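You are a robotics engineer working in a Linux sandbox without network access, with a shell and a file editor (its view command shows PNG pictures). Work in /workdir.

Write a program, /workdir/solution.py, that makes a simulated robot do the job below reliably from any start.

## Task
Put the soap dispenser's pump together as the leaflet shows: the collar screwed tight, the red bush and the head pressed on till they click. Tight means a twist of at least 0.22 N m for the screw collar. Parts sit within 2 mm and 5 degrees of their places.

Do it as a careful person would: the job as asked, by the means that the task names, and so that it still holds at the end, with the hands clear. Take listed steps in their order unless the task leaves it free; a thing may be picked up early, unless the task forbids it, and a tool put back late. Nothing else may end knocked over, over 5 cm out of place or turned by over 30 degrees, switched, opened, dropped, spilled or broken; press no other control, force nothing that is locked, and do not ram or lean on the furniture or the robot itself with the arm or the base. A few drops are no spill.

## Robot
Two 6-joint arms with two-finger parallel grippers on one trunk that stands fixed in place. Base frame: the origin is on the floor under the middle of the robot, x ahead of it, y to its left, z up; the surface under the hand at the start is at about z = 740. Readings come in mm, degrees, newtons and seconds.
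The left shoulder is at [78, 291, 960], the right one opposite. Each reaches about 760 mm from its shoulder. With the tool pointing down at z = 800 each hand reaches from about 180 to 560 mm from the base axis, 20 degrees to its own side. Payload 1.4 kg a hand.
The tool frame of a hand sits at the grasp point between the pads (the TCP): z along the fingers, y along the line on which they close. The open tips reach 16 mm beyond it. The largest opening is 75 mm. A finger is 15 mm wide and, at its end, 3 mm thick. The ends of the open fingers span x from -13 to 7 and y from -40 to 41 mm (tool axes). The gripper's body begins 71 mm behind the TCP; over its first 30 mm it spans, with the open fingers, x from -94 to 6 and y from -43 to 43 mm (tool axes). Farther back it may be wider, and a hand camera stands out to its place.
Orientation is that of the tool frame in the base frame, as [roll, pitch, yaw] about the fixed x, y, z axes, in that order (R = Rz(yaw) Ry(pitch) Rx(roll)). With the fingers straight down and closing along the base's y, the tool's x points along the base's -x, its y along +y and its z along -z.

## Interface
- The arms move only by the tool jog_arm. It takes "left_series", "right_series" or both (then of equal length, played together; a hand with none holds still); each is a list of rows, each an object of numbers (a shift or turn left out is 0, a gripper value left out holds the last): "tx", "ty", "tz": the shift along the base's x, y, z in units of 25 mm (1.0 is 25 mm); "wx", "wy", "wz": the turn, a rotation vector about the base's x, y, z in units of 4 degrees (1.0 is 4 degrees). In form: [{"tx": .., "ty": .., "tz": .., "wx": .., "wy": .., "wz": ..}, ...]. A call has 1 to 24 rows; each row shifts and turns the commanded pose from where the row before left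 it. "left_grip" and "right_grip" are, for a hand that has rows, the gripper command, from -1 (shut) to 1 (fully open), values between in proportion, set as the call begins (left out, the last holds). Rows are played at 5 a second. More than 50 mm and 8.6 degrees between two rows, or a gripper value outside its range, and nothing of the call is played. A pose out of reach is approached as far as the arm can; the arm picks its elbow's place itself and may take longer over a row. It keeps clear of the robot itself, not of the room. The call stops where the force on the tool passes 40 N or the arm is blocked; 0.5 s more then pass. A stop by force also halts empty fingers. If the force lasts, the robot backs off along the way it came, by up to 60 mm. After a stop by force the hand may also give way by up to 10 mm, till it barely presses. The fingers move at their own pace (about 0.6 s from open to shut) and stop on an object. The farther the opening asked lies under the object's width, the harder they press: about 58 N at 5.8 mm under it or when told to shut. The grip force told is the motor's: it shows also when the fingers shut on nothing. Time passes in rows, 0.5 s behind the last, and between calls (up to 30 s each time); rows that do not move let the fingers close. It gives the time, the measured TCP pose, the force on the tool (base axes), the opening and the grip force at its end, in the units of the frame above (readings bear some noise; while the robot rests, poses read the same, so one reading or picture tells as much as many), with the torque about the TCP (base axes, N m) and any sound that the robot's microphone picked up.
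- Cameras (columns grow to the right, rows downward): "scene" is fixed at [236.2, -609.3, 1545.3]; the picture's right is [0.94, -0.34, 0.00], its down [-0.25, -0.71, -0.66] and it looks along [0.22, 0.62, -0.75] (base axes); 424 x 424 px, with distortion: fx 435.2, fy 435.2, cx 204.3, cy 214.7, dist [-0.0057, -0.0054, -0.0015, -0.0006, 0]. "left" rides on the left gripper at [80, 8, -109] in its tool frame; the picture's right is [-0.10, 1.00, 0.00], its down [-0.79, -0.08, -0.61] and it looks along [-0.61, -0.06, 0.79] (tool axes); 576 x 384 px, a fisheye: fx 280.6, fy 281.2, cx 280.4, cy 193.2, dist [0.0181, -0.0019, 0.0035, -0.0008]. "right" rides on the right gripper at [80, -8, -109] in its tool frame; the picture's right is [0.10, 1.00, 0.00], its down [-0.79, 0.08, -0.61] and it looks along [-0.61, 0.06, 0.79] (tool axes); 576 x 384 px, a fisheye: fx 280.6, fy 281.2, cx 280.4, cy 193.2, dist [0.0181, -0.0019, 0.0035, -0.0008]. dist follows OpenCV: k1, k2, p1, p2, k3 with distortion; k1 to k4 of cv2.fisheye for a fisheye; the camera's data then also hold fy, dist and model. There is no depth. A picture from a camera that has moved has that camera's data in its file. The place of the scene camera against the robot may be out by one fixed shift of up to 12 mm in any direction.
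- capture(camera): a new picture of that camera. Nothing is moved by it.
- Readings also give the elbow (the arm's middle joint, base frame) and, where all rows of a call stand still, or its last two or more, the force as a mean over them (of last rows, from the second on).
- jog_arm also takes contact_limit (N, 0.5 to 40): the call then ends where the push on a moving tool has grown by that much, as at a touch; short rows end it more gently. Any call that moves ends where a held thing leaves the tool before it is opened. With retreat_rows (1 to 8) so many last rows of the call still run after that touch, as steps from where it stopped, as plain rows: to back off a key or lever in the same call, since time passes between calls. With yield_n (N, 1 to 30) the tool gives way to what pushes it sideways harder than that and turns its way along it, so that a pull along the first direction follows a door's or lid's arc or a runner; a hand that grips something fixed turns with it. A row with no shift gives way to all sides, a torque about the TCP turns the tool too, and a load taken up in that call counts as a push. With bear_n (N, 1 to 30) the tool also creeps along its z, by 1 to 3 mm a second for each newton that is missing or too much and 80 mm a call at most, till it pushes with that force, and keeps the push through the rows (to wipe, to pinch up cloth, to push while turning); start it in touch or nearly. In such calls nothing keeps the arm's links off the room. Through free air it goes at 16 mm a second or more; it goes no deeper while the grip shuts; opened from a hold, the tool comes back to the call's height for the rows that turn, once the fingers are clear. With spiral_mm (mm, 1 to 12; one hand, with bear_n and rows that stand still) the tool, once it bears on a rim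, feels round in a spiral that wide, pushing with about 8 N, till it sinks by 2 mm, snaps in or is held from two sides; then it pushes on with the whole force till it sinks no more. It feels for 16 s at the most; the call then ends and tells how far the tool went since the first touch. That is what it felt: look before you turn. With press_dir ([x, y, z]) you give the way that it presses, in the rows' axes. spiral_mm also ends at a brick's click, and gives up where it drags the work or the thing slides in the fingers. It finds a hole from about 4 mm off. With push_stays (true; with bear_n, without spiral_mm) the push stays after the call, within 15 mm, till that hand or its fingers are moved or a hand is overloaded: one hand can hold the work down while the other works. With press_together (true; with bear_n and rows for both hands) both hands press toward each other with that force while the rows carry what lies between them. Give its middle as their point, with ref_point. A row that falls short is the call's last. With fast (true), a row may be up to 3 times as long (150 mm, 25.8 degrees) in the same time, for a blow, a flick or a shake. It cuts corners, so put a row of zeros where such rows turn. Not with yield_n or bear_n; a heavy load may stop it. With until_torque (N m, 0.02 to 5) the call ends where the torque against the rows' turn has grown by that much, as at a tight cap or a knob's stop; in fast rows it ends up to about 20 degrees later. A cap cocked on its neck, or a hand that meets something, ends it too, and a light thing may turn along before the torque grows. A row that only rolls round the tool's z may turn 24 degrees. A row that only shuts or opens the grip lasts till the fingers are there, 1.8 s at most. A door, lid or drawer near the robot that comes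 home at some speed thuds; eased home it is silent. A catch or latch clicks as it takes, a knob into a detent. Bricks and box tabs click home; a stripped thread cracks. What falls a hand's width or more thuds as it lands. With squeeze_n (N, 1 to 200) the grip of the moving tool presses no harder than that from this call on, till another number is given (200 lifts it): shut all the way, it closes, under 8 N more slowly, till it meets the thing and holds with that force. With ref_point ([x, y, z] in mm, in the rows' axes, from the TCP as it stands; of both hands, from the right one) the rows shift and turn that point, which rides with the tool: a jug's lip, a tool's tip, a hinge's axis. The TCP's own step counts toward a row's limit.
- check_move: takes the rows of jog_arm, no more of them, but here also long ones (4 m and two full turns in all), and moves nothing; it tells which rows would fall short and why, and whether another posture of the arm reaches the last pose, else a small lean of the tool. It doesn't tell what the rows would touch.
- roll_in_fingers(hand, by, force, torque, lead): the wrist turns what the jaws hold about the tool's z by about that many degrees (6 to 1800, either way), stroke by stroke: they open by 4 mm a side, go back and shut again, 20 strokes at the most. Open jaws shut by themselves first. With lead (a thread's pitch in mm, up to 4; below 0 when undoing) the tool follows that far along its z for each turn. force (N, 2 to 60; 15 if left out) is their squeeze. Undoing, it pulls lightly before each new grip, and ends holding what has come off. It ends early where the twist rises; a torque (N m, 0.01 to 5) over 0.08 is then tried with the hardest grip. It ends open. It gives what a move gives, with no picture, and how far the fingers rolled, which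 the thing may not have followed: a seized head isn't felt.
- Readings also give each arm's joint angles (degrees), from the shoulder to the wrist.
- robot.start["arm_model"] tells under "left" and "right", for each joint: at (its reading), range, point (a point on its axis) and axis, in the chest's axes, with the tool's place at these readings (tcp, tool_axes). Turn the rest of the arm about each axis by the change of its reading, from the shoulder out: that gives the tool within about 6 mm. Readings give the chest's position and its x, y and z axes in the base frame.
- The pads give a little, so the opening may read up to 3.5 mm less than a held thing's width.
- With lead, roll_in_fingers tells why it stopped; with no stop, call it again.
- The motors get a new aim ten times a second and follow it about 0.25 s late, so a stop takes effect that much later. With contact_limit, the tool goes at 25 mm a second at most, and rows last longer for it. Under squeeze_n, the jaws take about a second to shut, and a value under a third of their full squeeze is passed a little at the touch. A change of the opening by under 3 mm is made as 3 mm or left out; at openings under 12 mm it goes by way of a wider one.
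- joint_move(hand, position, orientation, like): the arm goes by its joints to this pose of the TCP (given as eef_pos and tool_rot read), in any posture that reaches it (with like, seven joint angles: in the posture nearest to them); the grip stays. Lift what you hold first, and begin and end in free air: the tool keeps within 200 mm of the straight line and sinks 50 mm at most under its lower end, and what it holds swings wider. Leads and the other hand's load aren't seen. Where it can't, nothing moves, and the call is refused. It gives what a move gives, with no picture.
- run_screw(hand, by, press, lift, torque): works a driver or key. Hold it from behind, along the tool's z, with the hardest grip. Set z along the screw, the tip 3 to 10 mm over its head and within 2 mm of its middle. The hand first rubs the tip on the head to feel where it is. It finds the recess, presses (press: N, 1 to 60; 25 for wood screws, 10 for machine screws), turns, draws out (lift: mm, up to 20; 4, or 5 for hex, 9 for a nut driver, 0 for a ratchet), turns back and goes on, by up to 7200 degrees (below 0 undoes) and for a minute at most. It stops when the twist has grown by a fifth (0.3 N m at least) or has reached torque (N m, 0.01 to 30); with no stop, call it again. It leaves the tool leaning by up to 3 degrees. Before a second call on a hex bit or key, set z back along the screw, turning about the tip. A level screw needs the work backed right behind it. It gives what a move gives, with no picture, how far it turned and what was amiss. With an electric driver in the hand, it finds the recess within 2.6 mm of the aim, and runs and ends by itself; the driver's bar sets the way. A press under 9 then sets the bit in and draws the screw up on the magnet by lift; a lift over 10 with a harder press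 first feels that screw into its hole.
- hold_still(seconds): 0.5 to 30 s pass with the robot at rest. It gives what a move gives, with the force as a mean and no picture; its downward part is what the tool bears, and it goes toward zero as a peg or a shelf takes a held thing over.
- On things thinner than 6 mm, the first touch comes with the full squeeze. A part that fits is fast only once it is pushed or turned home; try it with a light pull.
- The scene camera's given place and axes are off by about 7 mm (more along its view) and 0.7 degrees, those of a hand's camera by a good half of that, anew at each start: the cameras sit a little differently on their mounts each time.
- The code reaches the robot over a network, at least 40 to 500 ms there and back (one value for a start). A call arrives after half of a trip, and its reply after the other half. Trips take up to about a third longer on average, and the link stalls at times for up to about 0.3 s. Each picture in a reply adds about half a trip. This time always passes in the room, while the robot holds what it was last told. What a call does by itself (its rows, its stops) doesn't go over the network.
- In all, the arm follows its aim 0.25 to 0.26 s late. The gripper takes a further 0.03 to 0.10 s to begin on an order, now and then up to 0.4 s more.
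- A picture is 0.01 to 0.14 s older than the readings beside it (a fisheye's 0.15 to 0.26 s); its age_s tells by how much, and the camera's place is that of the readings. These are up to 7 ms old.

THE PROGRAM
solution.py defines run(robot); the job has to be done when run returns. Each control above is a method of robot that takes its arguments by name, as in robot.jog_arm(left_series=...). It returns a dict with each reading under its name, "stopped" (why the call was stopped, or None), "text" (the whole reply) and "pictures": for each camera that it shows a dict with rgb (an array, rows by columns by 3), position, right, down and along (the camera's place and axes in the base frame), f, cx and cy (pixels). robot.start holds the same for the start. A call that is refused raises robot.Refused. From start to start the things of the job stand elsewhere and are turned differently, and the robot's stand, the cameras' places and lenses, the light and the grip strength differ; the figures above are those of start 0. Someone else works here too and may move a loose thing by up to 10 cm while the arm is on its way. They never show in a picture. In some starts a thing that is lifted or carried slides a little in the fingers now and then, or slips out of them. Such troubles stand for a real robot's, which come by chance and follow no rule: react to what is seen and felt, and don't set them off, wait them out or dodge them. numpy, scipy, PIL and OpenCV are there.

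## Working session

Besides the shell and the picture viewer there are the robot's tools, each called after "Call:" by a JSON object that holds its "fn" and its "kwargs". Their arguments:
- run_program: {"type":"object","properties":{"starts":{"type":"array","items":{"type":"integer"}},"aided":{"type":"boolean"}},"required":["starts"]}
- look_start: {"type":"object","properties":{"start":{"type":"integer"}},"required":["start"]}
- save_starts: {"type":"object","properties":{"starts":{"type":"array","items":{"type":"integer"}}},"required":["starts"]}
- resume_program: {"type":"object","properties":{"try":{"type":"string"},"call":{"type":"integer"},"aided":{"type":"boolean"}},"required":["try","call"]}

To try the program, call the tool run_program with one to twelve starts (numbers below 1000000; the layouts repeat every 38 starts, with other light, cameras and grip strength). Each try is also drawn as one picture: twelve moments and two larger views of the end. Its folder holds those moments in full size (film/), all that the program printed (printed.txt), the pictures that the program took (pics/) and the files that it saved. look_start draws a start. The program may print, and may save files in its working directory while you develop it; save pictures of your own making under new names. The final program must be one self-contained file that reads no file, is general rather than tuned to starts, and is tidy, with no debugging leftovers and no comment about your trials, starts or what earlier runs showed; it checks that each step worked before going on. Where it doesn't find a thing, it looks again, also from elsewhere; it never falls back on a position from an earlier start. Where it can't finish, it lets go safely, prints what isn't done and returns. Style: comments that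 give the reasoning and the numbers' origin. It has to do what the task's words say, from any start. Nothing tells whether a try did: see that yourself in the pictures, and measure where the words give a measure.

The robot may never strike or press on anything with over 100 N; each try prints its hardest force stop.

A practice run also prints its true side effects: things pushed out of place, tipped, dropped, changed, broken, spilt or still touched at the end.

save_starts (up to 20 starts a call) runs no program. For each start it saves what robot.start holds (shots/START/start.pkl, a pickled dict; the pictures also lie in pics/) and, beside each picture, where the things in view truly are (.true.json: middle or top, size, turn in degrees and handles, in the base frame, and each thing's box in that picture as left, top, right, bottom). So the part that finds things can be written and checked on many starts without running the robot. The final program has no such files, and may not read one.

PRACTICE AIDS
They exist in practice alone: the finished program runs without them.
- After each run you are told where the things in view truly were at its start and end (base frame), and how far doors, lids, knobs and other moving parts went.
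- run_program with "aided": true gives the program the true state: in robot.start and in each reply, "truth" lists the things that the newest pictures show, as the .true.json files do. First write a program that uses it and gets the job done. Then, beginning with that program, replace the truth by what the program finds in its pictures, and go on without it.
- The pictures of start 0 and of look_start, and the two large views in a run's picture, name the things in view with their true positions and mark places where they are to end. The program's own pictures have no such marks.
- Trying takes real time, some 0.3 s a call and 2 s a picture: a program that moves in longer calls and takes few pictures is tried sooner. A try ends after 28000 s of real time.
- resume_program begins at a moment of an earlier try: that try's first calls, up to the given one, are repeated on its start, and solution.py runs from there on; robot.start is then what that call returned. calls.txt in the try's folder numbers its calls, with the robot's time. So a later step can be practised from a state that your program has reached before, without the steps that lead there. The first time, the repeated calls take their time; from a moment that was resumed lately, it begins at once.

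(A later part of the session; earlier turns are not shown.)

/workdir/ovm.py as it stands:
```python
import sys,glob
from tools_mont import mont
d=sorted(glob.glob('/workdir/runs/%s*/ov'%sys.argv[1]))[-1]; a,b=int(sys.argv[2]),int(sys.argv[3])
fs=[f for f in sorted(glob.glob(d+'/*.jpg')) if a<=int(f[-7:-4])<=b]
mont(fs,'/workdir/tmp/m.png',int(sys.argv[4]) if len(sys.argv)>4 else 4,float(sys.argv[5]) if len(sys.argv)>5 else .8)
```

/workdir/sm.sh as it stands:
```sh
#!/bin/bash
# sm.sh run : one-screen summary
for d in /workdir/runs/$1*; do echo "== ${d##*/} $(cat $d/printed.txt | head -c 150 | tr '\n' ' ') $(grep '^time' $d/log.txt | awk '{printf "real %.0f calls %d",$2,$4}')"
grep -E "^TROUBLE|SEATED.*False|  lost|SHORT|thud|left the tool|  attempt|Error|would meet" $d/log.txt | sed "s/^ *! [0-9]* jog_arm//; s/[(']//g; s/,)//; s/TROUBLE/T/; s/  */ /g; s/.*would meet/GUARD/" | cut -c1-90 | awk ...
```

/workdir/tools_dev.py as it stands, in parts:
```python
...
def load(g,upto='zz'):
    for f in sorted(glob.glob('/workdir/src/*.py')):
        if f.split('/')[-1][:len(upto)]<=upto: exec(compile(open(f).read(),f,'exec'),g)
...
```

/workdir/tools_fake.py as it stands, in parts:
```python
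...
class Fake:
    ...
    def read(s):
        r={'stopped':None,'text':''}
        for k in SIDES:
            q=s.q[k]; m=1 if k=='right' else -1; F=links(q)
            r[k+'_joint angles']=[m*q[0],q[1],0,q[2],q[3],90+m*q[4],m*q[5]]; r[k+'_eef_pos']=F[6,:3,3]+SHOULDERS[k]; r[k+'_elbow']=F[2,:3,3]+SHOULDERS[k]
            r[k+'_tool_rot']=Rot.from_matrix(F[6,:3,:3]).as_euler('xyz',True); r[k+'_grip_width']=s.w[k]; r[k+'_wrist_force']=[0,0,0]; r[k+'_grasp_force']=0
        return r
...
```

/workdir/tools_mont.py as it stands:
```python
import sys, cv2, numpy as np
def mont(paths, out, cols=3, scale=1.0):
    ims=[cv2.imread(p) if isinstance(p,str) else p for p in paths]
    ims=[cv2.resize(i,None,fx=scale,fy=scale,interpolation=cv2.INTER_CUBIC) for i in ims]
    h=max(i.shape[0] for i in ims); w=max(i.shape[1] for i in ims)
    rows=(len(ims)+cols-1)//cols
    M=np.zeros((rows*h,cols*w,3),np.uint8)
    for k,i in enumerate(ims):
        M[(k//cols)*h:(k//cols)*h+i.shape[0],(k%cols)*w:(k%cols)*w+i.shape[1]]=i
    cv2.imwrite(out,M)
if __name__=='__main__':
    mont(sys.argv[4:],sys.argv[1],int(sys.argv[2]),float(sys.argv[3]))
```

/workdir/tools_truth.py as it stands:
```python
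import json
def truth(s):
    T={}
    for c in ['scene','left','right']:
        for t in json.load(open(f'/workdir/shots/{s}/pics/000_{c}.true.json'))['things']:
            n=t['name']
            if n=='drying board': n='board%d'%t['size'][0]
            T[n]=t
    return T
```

Call:
{"fn": "run_program", "kwargs": {"starts": [5,8,11,21,25,3,7,10,12,13,14,19], "aided": true}}

```text
start 5: the simulator could not run this start; take another

start 8: the simulator could not run this start; take another

start 11: the program did not end by itself; ended at 32 s after 26 calls; force stops 0; side effects: none; picture: runs/048_start11/film.png
truly, at the start (base frame, mm): soap dispenser middle [395.0, -52.0, 811.0], turned -170.0 degrees; seal ring middle [597.0, -441.0, 745.0], turned 37.0 degrees; pump barrel middle [647.0, 138.0, 780.0], turned 159.0 degrees; dip tube middle [554.0, -344.0, 789.0], turned -92.0 degrees; valve ball middle [641.0, 210.0, 746.0], turned 26.0 degrees; pump spring middle [476.0, -100.0, 758.0], turned 11.0 degrees; pump piston middle [556.0, -280.0, 785.0], turned -92.0 degrees; guide bush middle [647.0, 278.0, 747.0], turned -141.0 degrees; screw collar middle [452.0, -246.0, 751.0], turned -88.0 degrees; pump head middle [448.0, 136.0, 762.0], turned 3.0 degrees; drying board middle [486.0, 144.0, 771.0], turned -59.0 degrees
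truly, at the end (base frame, mm): soap dispenser middle [395.0, -52.0, 811.0], turned -170.0 degrees; seal ring middle [597.0, -441.0, 745.0], turned 37.0 degrees; pump barrel middle [647.0, 138.0, 780.0], turned 159.0 degrees; dip tube middle [554.0, -344.0, 789.0], turned -92.0 degrees; valve ball middle [641.0, 210.0, 746.0], turned 26.0 degrees; pump spring middle [476.0, -100.0, 758.0], turned 11.0 degrees; pump piston middle [556.0, -280.0, 785.0], turned -92.0 degrees; guide bush middle [647.0, 278.0, 747.0], turned -141.0 degrees; screw collar middle [452.0, -246.0, 751.0], turned -88.0 degrees; pump head middle [448.0, 136.0, 762.0], turned 3.0 degrees; drying board middle [486.0, 144.0, 771.0], turned -59.0 degrees; drying board middle [559.0, -216.0, 777.0], turned -92.0 degrees

start 21: the program ran to its end; ended at 1275 s after 714 calls; force stops 1, the hardest at 40 N; side effects: none; picture: runs/048_start21/film.png
truly, at the start (base frame, mm): soap dispenser middle [448.0, 74.0, 811.0], turned 59.0 degrees; seal ring middle [604.0, -224.0, 751.0], turned 9.0 degrees; pump barrel middle [551.0, 380.0, 780.0], turned 149.0 degrees; dip tube middle [538.0, -323.0, 789.0], turned -97.0 degrees; valve ball middle [648.0, 353.0, 746.0], turned -2.0 degrees; pump spring middle [651.0, -329.0, 758.0], turned 163.0 degrees; pump piston middle [545.0, -260.0, 785.0], turned -97.0 degrees; guide bush middle [632.0, -2.0, 747.0], turned 27.0 degrees; screw collar middle [478.0, -339.0, 758.0], turned 146.0 degrees; pump head middle [543.0, 210.0, 753.0], turned 160.0 degrees; drying board middle [597.0, 165.0, 771.0], turned -105.0 degrees
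truly, at the end (base frame, mm): soap dispenser middle [352.0, -4.0, 811.0], turned 44.0 degrees; pump barrel middle [353.0, -4.0, 858.0], turned 59.0 degrees; pump piston middle [353.0, -4.0, 903.0], turned -87.0 degrees; guide bush middle [353.0, -4.0, 900.0], turned -4.0 degrees; screw collar middle [352.0, -4.0, 880.0], turned -177.0 degrees; pump head middle [366.0, -6.0, 937.0], turned 81.0 degrees; drying board middle [552.0, -196.0, 777.0], turned -97.0 degrees; drying board middle [597.0, 165.0, 771.0], turned -105.0 degrees
The pump is put together.

start 25: the program ran to its end; ended at 1025 s after 585 calls; force stops 0; side effects: none; picture: runs/048_start25/film.png
truly, at the start (base frame, mm): soap dispenser middle [365.0, -81.0, 811.0], turned -8.0 degrees; seal ring middle [647.0, -403.0, 745.0], turned -26.0 degrees; pump barrel middle [473.0, 288.0, 780.0], turned 4.0 degrees; dip tube middle [533.0, -350.0, 789.0], turned -76.0 degrees; valve ball middle [526.0, 238.0, 758.0], turned 149.0 degrees; pump spring middle [636.0, 95.0, 758.0], turned -30.0 degrees; pump piston middle [517.0, -288.0, 785.0], turned -76.0 degrees; guide bush middle [544.0, -17.0, 747.0], turned -158.0 degrees; screw collar middle [653.0, 214.0, 751.0], turned -72.0 degrees; pump head middle [646.0, 22.0, 753.0], turned -10.0 degrees; drying board middle [562.0, 177.0, 771.0], turned -91.0 degrees; drying board middle [502.0, -226.0, 777.0], turned -76.0 degrees
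truly, at the end (base frame, mm): soap dispenser middle [361.0, -4.0, 811.0], turned 0.0 degrees; pump barrel middle [360.0, -4.0, 858.0], turned -46.0 degrees; pump piston middle [360.0, -4.0, 903.0], turned -57.0 degrees; guide bush middle [360.0, -4.0, 900.0], turned -156.0 degrees; screw collar middle [361.0, -4.0, 880.0], turned -123.0 degrees; pump head middle [347.0, -1.0, 937.0], turned -103.0 degrees; drying board middle [501.0, -226.0, 777.0], turned -76.0 degrees; drying board middle [562.0, 174.0, 771.0], turned -90.0 degrees
The pump is put together.

start 3: the simulator could not run this start; take another

start 7: the simulator could not run this start; take another

start 10: the simulator could not run this start; take another

start 12: the simulator could not run this start; take another

start 13: the simulator could not run this start; take another

start 14: the program ran to its end; ended at 2104 s after 1127 calls; force stops 0; side effects: none; picture: runs/048_start14/film.png
truly, at the start (base frame, mm): soap dispenser middle [532.0, -76.0, 811.0], turned 1.0 degrees; seal ring middle [449.0, -166.0, 751.0], turned 132.0 degrees; pump barrel middle [560.0, 131.0, 753.0], turned 85.0 degrees; dip tube middle [432.0, -459.0, 789.0], turned -83.0 degrees; valve ball middle [542.0, 19.0, 746.0], turned -9.0 degrees; pump spring middle [526.0, -494.0, 758.0], turned -123.0 degrees; pump piston middle [424.0, -395.0, 785.0], turned -83.0 degrees; guide bush middle [527.0, -6.0, 747.0], turned -54.0 degrees; screw collar middle [358.0, 76.0, 751.0], turned -21.0 degrees; pump head middle [375.0, -101.0, 753.0], turned -133.0 degrees; drying board middle [416.0, -332.0, 777.0], turned -83.0 degrees; drying board middle [451.0, 102.0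, 771.0], turned -92.0 degrees
truly, at the end (base frame, mm): soap dispenser middle [326.0, -11.0, 811.0], turned 24.0 degrees; pump barrel middle [326.0, -11.0, 858.0], turned 68.0 degrees; pump piston middle [326.0, -12.0, 903.0], turned -22.0 degrees; guide bush middle [326.0, -11.0, 900.0], turned -23.0 degrees; screw collar middle [326.0, -11.0, 880.0], turned -52.0 degrees; pump head middle [313.0, -13.0, 937.0], turned -83.0 degrees; drying board middle [416.0, -332.0, 777.0], turned -83.0 degrees; drying board middle [451.0, 102.0, 771.0], turned -92.0 degrees
The pump is put together.

start 19: the simulator could not run this start; take another
```

```bash
cd /workdir; ./sm.sh 048; ls runs | grep 048; tail -3 runs/048_start11/log.txt | cut -c1-200; cat runs/048_start11/printed.txt | head -5; free -m | head -2
```

```text
== 048_start10  
== 048_start11  
== 048_start12  
== 048_start13  
== 048_start14 The pump is put together.  real 2664 calls 1127
   3x T ring the ring is not to be found
   3x SEATED ring False
   1x T bush the fingers did not close on the bush
   1x T collar the collar is not where it was
== 048_start19  
== 048_start21 The pump is put together.  real 1940 calls 714
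   1x T ring the ring is not where it was
   1x T ring stopped in row 5 right hand): the force on the tool passed its limit at 40 N the re
   1x  lost ring 15.6
   1x SEATED ring False
== 048_start25 The pump is put together.  real 1778 calls 585
== 048_start3  
== 048_start5  
== 048_start7  
== 048_start8  
048_start10
048_start11
048_start12
048_start13
048_start14
048_start19
048_start21
048_start25
048_start3
048_start5
048_start7
048_start8
      try barrel [645.12 144.   740.  ] 0.39 0.0 -> 1.0 0.88 0.43
      try barrel [648.68 144.   820.2 ] 0.35 180.0 -> 179.0 0.75 0.33
   search barrel 0.88 [644.39 143.5  740.25] 1.0
               total        used        free      shared  buff/cache   available
Mem:            3984         376        3533          13         309        3607
```

```bash
cd /workdir && for s in 5 8 3 7 10 12 13 19; do echo "$s: $(ls runs/048_start$s | tr '\n' ' ') $(tail -1 runs/048_start$s/log.txt 2>/dev/null | cut -c1-80)"; done; dmesg 2>/dev/null | tail -3; cat /sys/fs/cgroup/memory.events 2>/dev/null; cat /sys/fs/cgroup/memory.peak 2>/dev/null; du -sh runs; df -h /workdir | tail -1; cat tools_rec.py | head -30
```

```text
5: forces.txt log.txt ov pics printed.txt solution.py     search head 0.91 [297.12 107.92 752.04] 0.0
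8: forces.txt log.txt ov pics printed.txt solution.py        try ring [ 545.65 -153.    746.05] 0.49 30.0 -> 0.0 0.92 0.60
3: forces.txt log.txt ov pics printed.txt solution.py        try ring [ 434.31 -346.39  756.77] 0.54 150.0 -> 144.0 0.73 0.52
7: forces.txt log.txt ov pics printed.txt solution.py        try bush [402.    70.25 746.32] 0.51 60.0 -> 57.0 0.80 0.54
10: forces.txt log.txt ov pics printed.txt solution.py     search barrel 0.95 [372.8  264.01 739.98] 0.0
12: forces.txt log.txt ov pics printed.txt solution.py        try barrel [558.64 290.2  752.38] 0.48 87.0 -> 84.0 0.93 0.56
13: forces.txt log.txt ov pics printed.txt solution.py     search barrel 0.93 [537.14 362.72 740.22] 1.0
19: forces.txt log.txt ov pics printed.txt solution.py     search bottle 0.99 [514.97  -1.28 740.18] 0.0
2.9G	runs
/dev/vda        252G  4.7G   77G   6% /
"offline replay of recorded runs; exec after load()"
import pickle,glob,cv2,json
from tools_truth import truth as start_truth
def records(d):
    rec=pickle.load(open(d+'/rec.pkl','rb'))
    files=iter([f for f in sorted(glob.glob(d+'/pics/*.png')) if '/000_' not in f])
    for k,(n,r) in enumerate(rec):
        for c,p in r['pictures'].items():
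            if c!='scene': p['rgb']=cv2.imread(next(files) if k else '%s/pics/000_%s.png'%(d,c))[:,:,::-1].copy()
    return rec
class Tape:
    def __init__(s,d): s.rec=records(d); s.start=s.rec[0][1]
def tape_world(d):
    robot=Tape(d); b=Belief(SHAPES); arms=[Arm(k,robot,b) for k in SIDES]; arms[0].other,arms[1].other=arms[1],arms[0]
    for a in arms: a.grey=table_grey(robot.start['pictures'][a.side])
    return robot,b,arms
def frames_of(robot,arms):
    "yields (arm, view, tag, truth) with the arms' readings brought up to date"
    T={}
    for n,r in robot.rec:
        for t in r.get('truth') or []: T[tname(t)]=t
        for a in arms:
            if a.side+'_joint angles' in r and (n=='jog_arm'):
                if abs(np.array(r[a.side+'_eef_pos'])-a.reply[a.side+'_eef_pos']).max()>.5: a.note(r)
        for a in arms:
            if a.side in r['pictures'] and n!='jog_arm': yield a,a.develop(r['pictures'][a.side]),r.get('tag',n),dict(T)
def all_truth(robot):
    T={}
    for n,r in robot.rec[::-1]:
        for t in r.get('truth') or []: T[tname(t)]=t
```

```bash
cd /workdir && cat src/d_view.py
```

```text
# ======================================================================================
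# Pictures, and fitting a known shape to one.
# ======================================================================================

# Colours as the hand cameras see them beside the grey table: hue, its play, and the least
# saturation; for the pale and dark ones, the range of brightness (the table has 100).
HUES = {'crimson': (1, 4, 0.55), 'orange': (10.5, 4, 0.55), 'wood': (33, 5, 0.35),
        'yellow': (45.5, 4.5, 0.35), 'teal': (184, 14, 0.22), 'blue': (223, 12, 0.4)}
GREYS = {'green': (30, 300), 'white': (28, 300), 'grey': (25, 70), 'black': (1, 48)}


def ramp(x, zero, one):
    return np.clip((x - zero) / (one - zero), 0, 1)


def disc(size):
    return cv2.getStructuringElement(cv2.MORPH_ELLIPSE, (size, size))


class View:
    """A hand camera's picture, scaled so that the grey table reads 100 in every channel."""

    def __init__(self, picture, table_grey):
        self.rgb = (picture['rgb'] * (100 / np.asarray(table_grey))).astype(np.float32)
        self.focal = np.array([picture['f'], picture['fy']])
        self.centre = np.array([picture['cx'], picture['cy']])
        self.bend = np.r_[np.asarray(picture['dist'])[::-1], 1]
        self.soft = cv2.GaussianBlur(self.rgb, (0, 0), 0.8)
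        self.light = self.rgb.mean(2)
        self.chroma = self.rgb @ np.exp(2j * np.pi * np.arange(3) / 3) / (self.light + 8)
        self.maps = {}

    def pixel(self, points):
        off = norm(points[..., :2]) + 1e-9
        theta = np.arctan2(off, points[..., 2])
        scale = theta * np.polyval(self.bend, theta ** 2) / off
        return self.centre + self.focal * points[..., :2] * scale[..., None]

    def ray(self, pixels):
        m = (np.asarray(pixels, float) - self.centre) / self.focal
        theta = bent = norm(m) + 1e-9
        for _ in range(5):
            theta = bent / np.polyval(self.bend, theta ** 2)
        return np.concatenate([m * (np.sin(theta) / bent)[..., None], np.cos(theta)[..., None]], -1)

    def shows(self, pixels, border=4):
        """Inside the frame and the lens's circle."""
        size = np.array(self.rgb.shape[1::-1])
        return (((pixels > border) & (pixels < size - 1 - border)).all(-1)
                & (norm(pixels - self.centre) < 285 - border))

    def wires(self):
        """The spring mirrors its surroundings and has no colour of its own.  This gives a view
        that is bright wherever the picture is full of lines under five pixels wide."""
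        if 'wires' not in self.maps:
            light = np.log(self.soft.mean(2) + 25)
            thin = cv2.morphologyEx(light, cv2.MORPH_CLOSE, disc(5)) - cv2.morphologyEx(light, cv2.MORPH_OPEN, disc(5))
            busy = cv2.GaussianBlur(cv2.morphologyEx(ramp(thin, 0.02, 0.07), cv2.MORPH_CLOSE, disc(7)), (0, 0), 1.0)
            view = self.maps['wires'] = copy.copy(self)
            view.rgb = view.soft = np.dstack([40 * busy] * 3)
            view.maps = {'steel': busy, 'wires': view}
        return self.maps['wires']

    def likeness(self, colour):
        """For each pixel, 0 to 1: how well it matches a colour, in light or in shade."""
        if colour not in self.maps:
            strength = np.abs(self.chroma)
            if colour in HUES:
                hue, play, least = HUES[colour]
                turned = self.chroma * np.exp(-1j * np.radians(hue))
                like = (ramp(turned.real, 0.55 * least, least)
                        * ramp(np.abs(np.angle(turned, deg=True)), 1.7 * play, play))
            else:
                # Warm and cool light shift greys along the hue of 38 degrees; green lies across that.
                green = (self.chroma * np.exp(-1j * np.radians(128))).real
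                dark, bright = GREYS[colour]
                like = (ramp(self.light, 0.7 * dark, dark) * ramp(self.light, 1.3 * bright, bright)
                        * ramp(strength, 0.35, 0.22)
                        * (ramp(green, 0.03, 0.07) if colour == 'green' else ramp(green, 0.1, 0.06)))
            self.maps[colour] = like.astype(np.float32)
        return self.maps[colour]


def sample(image, pixels, how=cv2.INTER_LINEAR):
    return cv2.remap(image, pixels.astype(np.float32), None, how, borderMode=cv2.BORDER_REPLICATE)


def square(steps):
    return np.stack(np.meshgrid(steps, steps, indexing='ij'), -1).reshape(-1, 2)


def on_rim(rows):
    return norm(rows[:, OUTWARD]) > 0


class Outline:
    """The points of a body's outline that a view shows, about `spacing` pixels apart.
    T is the body's pose and `others` lists (solids, pose), all in the camera's frame.
    `trusted` picks the rows of the outline to use."""

    def __init__(self, view, solids, T, others=(), spacing=2.0, trusted=None):
        eye = inverse(T)[:3, 3]
        parts = [solid.outline(eye) for solid in solids]
        rows = np.vstack(parts)
        colours = np.repeat([solid.colour for solid in solids], [len(part) for part in parts])
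        P = carry(T, rows[:, PLACE])
        length = rows[:, LENGTH] * norm(np.cross(rows[:, ALONG] @ T[:3, :3].T, unit(P)))
        covered = np.cumsum(length / norm(P) * view.focal[0] * (1 if trusted is None else trusted(rows)))
        self.spacing = max(spacing, covered[-1] * spacing / 1200)       # long outlines are thinned
        keep = np.diff((covered / self.spacing).astype(int), prepend=0) > 0
        keep[keep] = ~hidden(P[keep], np.zeros(3), [(solids, T)])
        self.whole = keep.sum()
        keep[keep] = view.shows(view.pixel(P[keep])) & ~hidden(P[keep], np.zeros(3), others)
        self.view, self.rows, self.colours = view, rows[keep], colours[keep]
        self.on_rim = on_rim(self.rows)
        self.count = keep.sum()

    def project(self, T):
        """Pixels, their normals (out of the body), and how a nudge of T moves them that way."""
        view, local, R = self.view, self.rows[:, PLACE], T[:3, :3]
        P = carry(T, local)
        pixels = view.pixel(P)
        J = np.stack([view.pixel(P + 1e-3 * axis) - pixels for axis in R.T], -1) * 1e3
        along = unit(np.einsum('nij,nj->ni', J, self.rows[:, ALONG]))
        normals = along[:, ::-1] * [1, -1]
        outward = np.einsum('nij,nj->ni', J, self.rows[:, OUTWARD])
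        normals *= np.where(np.sum(normals * outward, 1) < 0, -1, 1)[:, None]
        by_shift = np.einsum('ni,nij->nj', normals, J)
        return pixels, normals, np.c_[by_shift, np.radians(np.cross(local, by_shift))]

    def likeness(self, pixels):
        """How well the pixels (one row per point) match the colour of each point's solid."""
        out = np.zeros(pixels.shape[:2], np.float32)
        for colour in set(self.colours):
            mine = self.colours == colour
            out[mine] = sample(self.view.likeness(colour), pixels[mine])
        return out

    def edges(self, pixels, normals, reach):
        """Edges in the picture across each point: their offsets, and how much each looks like ours."""
        t = np.arange(-reach - 2, reach + 2.1, 0.5)
        line = pixels[:, None] + normals[:, None] * t[:, None]
        aside = (normals[:, ::-1] * [-1, 1])[:, None]
        rgb = sum(sample(self.view.rgb, line + k * aside, cv2.INTER_CUBIC) for k in (-1, 0, 1)) / 3
        step = norm(rgb[:, 2:] - rgb[:, :-2])
        before, here, after = step[:, 2:-4], step[:, 3:-3], step[:, 4:-2]
        offsets = t[4:-4] + 0.25 * np.clip((before - after) / np.minimum(before - 2 * here + after, -1e-6), -1, 1)
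        like = self.likeness(line)
        colour = np.where(self.on_rim[:, None], like[:, :-8], np.minimum(like[:, :-8], like[:, 8:]))
        # Grain gives steps of up to 4 per pixel; a step of 8 counts half.
        worth = ((here >= before) & (here > after)) * here ** 2 / (here ** 2 + 8 ** 2)
        return offsets, worth * (0.1 + 0.9 * colour)

    def match(self, pixels, normals, shifts, reach=1.2, each=False):
        """For each shift in the picture, how well the outline then lies on edges of its colour,
        give or take `reach` pixels."""
        at, n = pixels[:, None] + shifts, normals[:, None]
        aside = n[..., ::-1] * [-1, 1]
        soft = self.view.soft
        across, along = (norm(sample(soft, at + reach * d) - sample(soft, at - reach * d)) for d in (n, aside))
        colour = 0.1 + 0.9 * self.likeness(at - max(reach, 2) * n)
        score = np.maximum(across - along, 0) / (across + 12) * colour
        return score if each else score.mean(0)

    def search(self, T, reach):
        """The best shift within `reach` pixels."""
        stride = 1 if reach < 14 else 2
        shifts = square(np.arange(-(reach // stride), reach // stride + 1) * stride)
        score = self.match(*self.project(T)[:2], shifts) * (1 - 0.15 * (norm(shifts) / reach) ** 2)
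        return shifts[score.argmax()]


def misfit(solid, points, eye):
    """How far errors of the model, blur and shading may lead a fit astray, as a covariance in the
    body's own axes.  A round body is symmetric about the plane through its axis and the eye, so
    they mostly act within that plane."""
    if not isinstance(solid, Round):
        return spread(0.15, 0.15, 0.15, 0.1, 0.1, 0.1)
    middle = points[:, 2].mean() * EZ
    sight = eye - middle
    side, none = unit(np.cross(EZ, sight)), np.zeros(3)
    modes = np.array([np.r_[0.35 * EZ, none], np.r_[0.012 * sight, none], np.r_[none, 1.0 * side],
                      np.r_[0.1 * side, none], np.r_[none, 0.3 * unit(sight)]]) @ adjoint(pose(middle)).T
    return modes.T @ modes


def discounted(info, pull, slack):
    """A measurement's information and pull, if it bears a further error of covariance `slack`."""
    discount = np.linalg.inv(np.eye(6) + info @ slack)
    return discount @ info, discount @ pull


class Fit:
    """A body's pose in a view, from a guess with covariance `doubt` (in the body's own axes).

    It holds the pose T; what the picture alone says of the nudge from the guess (`info`, `pull`,
    as Belief.learn takes them); the `count` of outline points in sight; the `share` of them that
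    lie on an edge; and the `surprise`, in standard deviations, of the pose found."""

    # Blur and shading move all edges of a body alike, which no number of points averages out:
    # by about this many pixels sideways, downward and out of the body.
    COMMON = np.array([0.15, 0.15, 0.5])
    # The spring's outline is lost in any clutter behind it, and the pale bottle's on the table.
    # So fewer of their points are found, and these less exactly.
    USUAL, COARSE = {'steel': 0.5, 'green': 0.85}, {'steel': 2.5, 'green': 2.0}

    def __init__(self, view, solids, guess, doubt, others=(), trusted=None):
        self.T, self.share, self.count, self.surprise = guess, 0.0, 0, np.inf
        coarse = self.COARSE.get(solids[0].colour, 1)
        if solids[0].colour == 'steel':
            view, trusted = view.wires(), on_rim
        outline = Outline(view, solids, guess, others, 4.0, trusted)
        if outline.count < 4:
            return
        slack = misfit(solids[0], outline.rows[:, PLACE], inverse(guess)[:3, 3]) * coarse ** 2
        doubt = doubt + slack + spread(0.05, 0.05, 0.05, 0.05, 0.05, 0.05)
        prior = np.linalg.inv(doubt)
        _, normals, J = outline.project(guess)
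        play = np.sqrt(np.sum(J @ doubt * J, 1).max())
        if play > 1.2:
            shift = outline.search(guess, int(min(3 * play + 1, 40)))
            left = np.linalg.inv(J.T @ J + prior)
            self.T = nudge(guess, left @ J.T @ (normals @ shift))
            bend = J - normals @ np.linalg.lstsq(normals, J, rcond=None)[0]
            play = np.sqrt(np.sum(bend @ doubt * bend, 1).mean())
        start = np.clip(1.5 * play, 1.2, 5)
        # Each point is drawn to the edges near it; `blur` says how near, and shrinks.
        for k, blur in enumerate([*np.geomspace(start, 0.7, 3 + int(2 * start)), 0.7, 0.7]):
            if k % 3 == 0:
                outline = Outline(view, solids, self.T, others, 2.0, trusted)
                if outline.count < 8:
                    return
            pixels, normals, J = outline.project(self.T)
            offsets, worth = outline.edges(pixels, normals, int(2 * blur + 2))
            worth = worth * np.exp(-0.5 * (offsets / blur) ** 2)
            total = worth.sum(1)
            self.found = total / (total + 0.15)
            misses = np.sum(worth * offsets, 1) / (total + 1e-9) + J @ gap(guess, self.T)
            A = np.c_[J, normals, outline.on_rim]
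            weighed = A.T * self.found / (0.5 * coarse) ** 2
            H, g = weighed @ A, weighed @ misses
            drop = H[:6, 6:] @ np.linalg.inv(H[6:, 6:] + np.diag((self.COMMON * coarse) ** -2))
            self.info, self.pull = H[:6, :6] - drop @ H[6:, :6], g[:6] - drop @ g[6:]
            step = np.linalg.solve(self.info + prior, self.pull)
            self.T = nudge(guess, step)
        self.info, self.pull = discounted(self.info, self.pull, slack)
        self.outline, self.count = outline, outline.count
        self.share = np.average(self.found > 0.5, weights=0.2 + outline.on_rim) / self.USUAL.get(solids[0].colour, 1)
        self.surprise = np.sqrt(step @ prior @ step)

    def closeness(self):
        pixels, normals, _ = self.outline.project(self.T)
        rim = self.outline.on_rim
        return np.average(self.outline.match(pixels, normals, np.zeros((1, 2)), each=True)[:, 0], weights=0.01 + rim)
```

```bash
cd /workdir && python3 ovm.py 048_start21 24 33 5 .8; grep -n "" runs/048_start21/forces.txt | sed -n '49,58p' | cut -d' ' -f1-13,20-22; cat > tmp/t7.py <<'E'
exec(open('/workdir/tmp/cache.py').read())
d=pickle.load(open('runs/048_start21/ov/033.pkl','rb')); T=d['tools']['right'][0]; print(T[:3,3],T[:3,2],T[:3,0],'ring',d['things']['ring'][:3,3],d['things']['ring'][:3,2]); print({k:v[:3,3].round() for k,v in d['things'].items()})
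E
python3 tmp/t7.py
```

```text
49:right 6.67 60.426 62.58 31.708 -3.17 5.978 6.613 60.453 62.519 31.576 -3.742 5.61 1.9 0.5 1.1
50:right 6.653 60.434 62.562 31.752 -3.249 5.943 6.6 60.433 62.362 31.789 -3.374 5.892 0.49 0.04 0.07
51:right 6.555 56.948 59.504 37.508 -3.461 5.857 6.575 57.78 60.287 36.776 -3.381 5.894 0.4 0.9 -2.1
52:right 2.47 10.785 154.505 -27.195 -33.893 -38.241 2.756 11.123 154.049 -26.433 -33.558 -37.797 1.7 0.7 -0.7
53:left -44.725 35.816 85.778 63.427 -1.71 29.479 -44.748 35.847 85.687 63.386 -1.727 29.519 -0.24 -0.14 -0.08
54:right -2.606 28.583 161.276 -60.245 -42.919 -35.289 -2.606 28.581 161.288 -60.248 -42.922 -35.291 -0.48 0.38 2.05
55:right -2.606 28.583 161.276 -60.245 -42.919 -35.289 -2.635 28.697 161.305 -60.42 -42.93 -35.238 0.32 -0.03 2.83
56:right -2.529 6.981 160.347 -38.213 -42.849 -35.272 -2.445 7.56 160.705 -38.61 -42.846 -35.497 -0.5 0.4 -1.5
57:right -9.3 -8.102 101.422 71.261 -2.038 -8.554 -9.31 -7.943 102.375 70.453 -2.604 -9.187 -0.9 0.0 -2.4
58:left 0.19 -7.312 96.746 78.766 0.31 -0.25 -0.302 -6.965 96.296 78.578 -0.094 -0.55 -0.2 -0.5 -0.5
[ 364.89 -213.83  795.72] [ 0.47  0.57 -0.67] [-0.43 -0.51 -0.74] ring [ 368.34 -209.56  777.08] [0.14 0.16 0.98]
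{'ring': array([ 368., -210.,  777.]), 'barrel': array([547., 382., 740.]), 'tube': array([ 530., -320.,  752.]), 'ball': array([643., 354., 740.]), 'spring': array([ 642., -327.,  740.]), 'piston': array([ 537., -258.,  752.]), 'bush': array([623.,  -0., 740.]), 'collar': array([ 473., -336.,  745.]), 'head': array([533., 199., 740.]), 'bottle': array([348.,   4., 741.]), 'long': array([ 548., -193.,  740.]), 'short': array([590., 168., 740.]), 'leaflet': array([710.,  80., 740.])}
```

View /workdir/tmp/m.png

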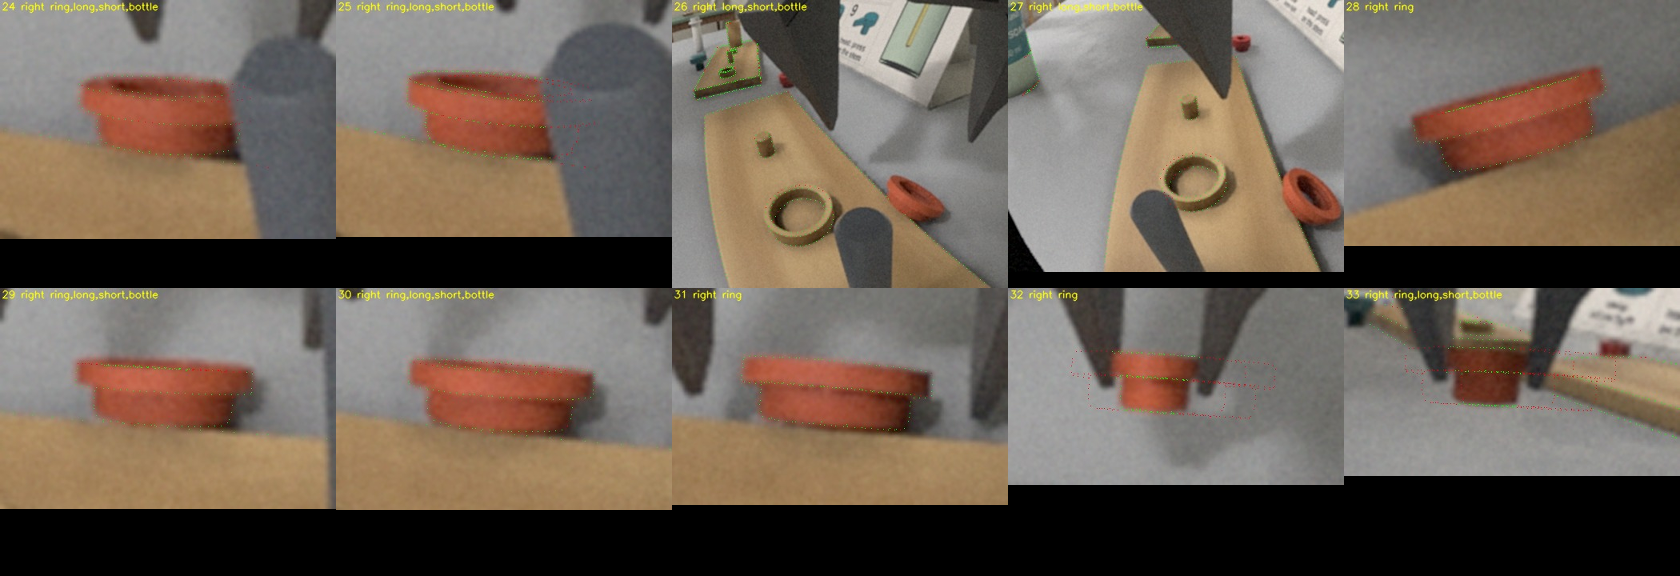

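```bash
cd /workdir && grep -h "lost" runs/04*/log.txt; grep -E "search ring|locate ring|try ring|^TROUBLE|ring +belief" runs/048_start14/log.txt | sed 's/  */ /g' | awk '/try ring/{if($(NF-1)<0.45)next} {print}' | cut -c1-150 | head -70
```

```text
   lost ring 0.0
   lost ring 15.6
 try ring [ 461. -169.39 740. ] 0.34 0.0 -> 2.0 0.59 0.34
 try ring [ 452.09 -169.39 746.05] 0.44 30.0 -> 33.0 0.84 0.53
 try ring [ 461.25 -166.87 751.25] 0.36 60.0 -> 82.0 0.77 0.42
 try ring [ 448.67 -175.08 756.4 ] 0.40 90.0 -> 84.0 0.73 0.40
 try ring [ 461.25 -165.26 759.15] 0.36 120.0 -> 114.0 0.77 0.32
 try ring [ 460.26 -169.39 756.77] 0.41 150.0 -> 143.0 0.75 0.39
 try ring [ 461. -169.39 749.9 ] 0.40 180.0 -> 170.0 0.76 0.47
 search ring 0.84 [ 453.95 -172.31 746.5 ] 33.0
 ring belief [ 456.29 -170.93 750.76] tilt 32.9 sd [1.89 2.01 1.26] truth [449.0, -166.0, 751.0] 33 [736.0, 766.0]
 spring belief [ 532.74 -499.86 758.01] tilt 0.0 sd [2. 2. 0.49] truth [526.0, -494.0, 758.0] 0 [740.0, 776.0]
 locate ring 0 0.00
 try ring [ 457.78 -168. 752. ] 0.34 0.0 -> 3.0 0.56 0.36
 try ring [ 453.7 -168. 746.05] 0.44 30.0 -> 35.0 0.86 0.54
 try ring [ 462.07 -169.61 751.25] 0.32 60.0 -> 84.0 0.77 0.44
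 try ring [ 450.28 -172.08 756.4 ] 0.43 90.0 -> 86.0 0.81 0.44
 try ring [ 462.86 -167.09 759.15] 0.37 120.0 -> 115.0 0.75 0.33
 try ring [ 461.87 -168. 756.77] 0.39 150.0 -> 135.0 0.69 0.38
 try ring [ 456.18 -169.61 761.9 ] 0.39 180.0 -> 169.0 0.78 0.49
 search ring 0.86 [ 455.12 -170.64 746.81] 35.0
 locate ring 0 0.00
 try ring [ 462.39 -168. 740. ] 0.33 0.0 -> 3.0 0.59 0.34
 try ring [ 455.09 -168. 746.05] 0.45 30.0 -> 32.0 0.87 0.55
 try ring [ 461.03 -167.09 751.25] 0.34 60.0 -> 82.0 0.74 0.43
 try ring [ 451.67 -172.08 756.4 ] 0.42 90.0 -> 78.0 0.74 0.41
 try ring [ 465.86 -167.09 759.15] 0.37 120.0 -> 113.0 0.74 0.34
 try ring [ 461.65 -169.61 756.77] 0.40 150.0 -> 148.0 0.74 0.41
 try ring [ 462.39 -168. 749.9 ] 0.41 180.0 -> 170.0 0.74 0.49
 search ring 0.87 [ 456.5 -170.85 746.4 ] 32.0
 locate ring 0 0.00
 try ring [ 462.39 -167.78 740. ] 0.35 0.0 -> 3.0 0.56 0.34
 try ring [ 457.94 -173.14 746.05] 0.45 30.0 -> 34.0 0.86 0.53
 try ring [ 461.85 -169.39 751.25] 0.35 60.0 -> 81.0 0.73 0.44
 try ring [ 463.46 -165.31 756.4 ] 0.40 90.0 -> 102.0 0.67 0.33
 try ring [ 462.64 -165.26 759.15] 0.37 120.0 -> 115.0 0.74 0.33
 try ring [ 462.02 -167.25 756.77] 0.40 150.0 -> 150.0 0.74 0.43
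 try ring [ 462.39 -169.39 749.9 ] 0.40 180.0 -> 170.0 0.77 0.47
 search ring 0.86 [ 456.13 -171.38 746.73] 34.0
 locate ring 0 0.00
 try ring [ 460.78 -169.39 740. ] 0.34 0.0 -> 7.0 0.56 0.38
 try ring [ 455.09 -167.78 746.05] 0.43 30.0 -> 35.0 0.87 0.52
 try ring [ 462.64 -166.87 751.25] 0.35 60.0 -> 82.0 0.76 0.43
 try ring [ 463.46 -165.31 756.4 ] 0.39 90.0 -> 101.0 0.69 0.35
 try ring [ 464.25 -163.66 759.15] 0.36 120.0 -> 116.0 0.81 0.39
 try ring [ 462.02 -167.25 756.77] 0.42 150.0 -> 154.0 0.77 0.45
 try ring [ 462.39 -167.78 749.9 ] 0.40 180.0 -> 170.0 0.76 0.47
 search ring 0.87 [ 456.02 -170.85 746.82] 35.0
 locate ring 0 0.00
TROUBLE ('ring',) the ring is not to be found
 try ring [ 462.39 -167.78 740. ] 0.34 0.0 -> 2.0 0.61 0.35
 try ring [ 455.09 -169.39 746.05] 0.44 30.0 -> 34.0 0.87 0.56
 try ring [ 458.92 -170.3 751.25] 0.35 60.0 -> 64.0 0.78 0.38
 try ring [ 463.46 -165.31 756.4 ] 0.40 90.0 -> 102.0 0.71 0.37
 try ring [ 454.1 -173.52 759.15] 0.36 120.0 -> 97.0 0.81 0.46
 try ring [ 462.02 -167.25 756.77] 0.43 150.0 -> 156.0 0.77 0.46
 try ring [ 462.39 -167.78 749.9 ] 0.41 180.0 -> 170.0 0.78 0.48
 search ring 0.87 [ 456.15 -170.98 746.61] 34.0
 locate ring 0 0.00
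 try ring [ 455.09 -168. 746.05] 0.45 30.0 -> 34.0 0.88 0.53
 try ring [ 465.07 -169.61 751.25] 0.35 60.0 -> 84.0 0.77 0.43
 try ring [ 449.4 -168. 756.4] 0.39 90.0 -> 83.0 0.74 0.40
 try ring [ 451.67 -168. 759.15] 0.36 120.0 -> 95.0 0.79 0.48
 try ring [ 461.65 -168. 756.77] 0.41 150.0 -> 136.0 0.74 0.37
 try ring [ 462.39 -168. 749.9 ] 0.39 180.0 -> 169.0 0.79 0.49
 search ring 0.88 [ 456.15 -170.33 746.6 ] 34.0
 locate ring 0 0.00
 try ring [ 462.39 -167.78 740. ] 0.35 0.0 -> 1.0 0.53 0.34
 try ring [ 455.09 -167.78 746.05] 0.46 30.0 -> 34.0 0.86 0.54
 try ring [ 464.25 -165.26 751.25] 0.34 60.0 -> 83.0 0.74 0.42
 try ring [ 451.67 -171.87 756.4 ] 0.41 90.0 -> 79.0 0.72 0.41
 try ring [ 464.25 -165.26 759.15] 0.37 120.0 -> 116.0 0.76 0.34
```

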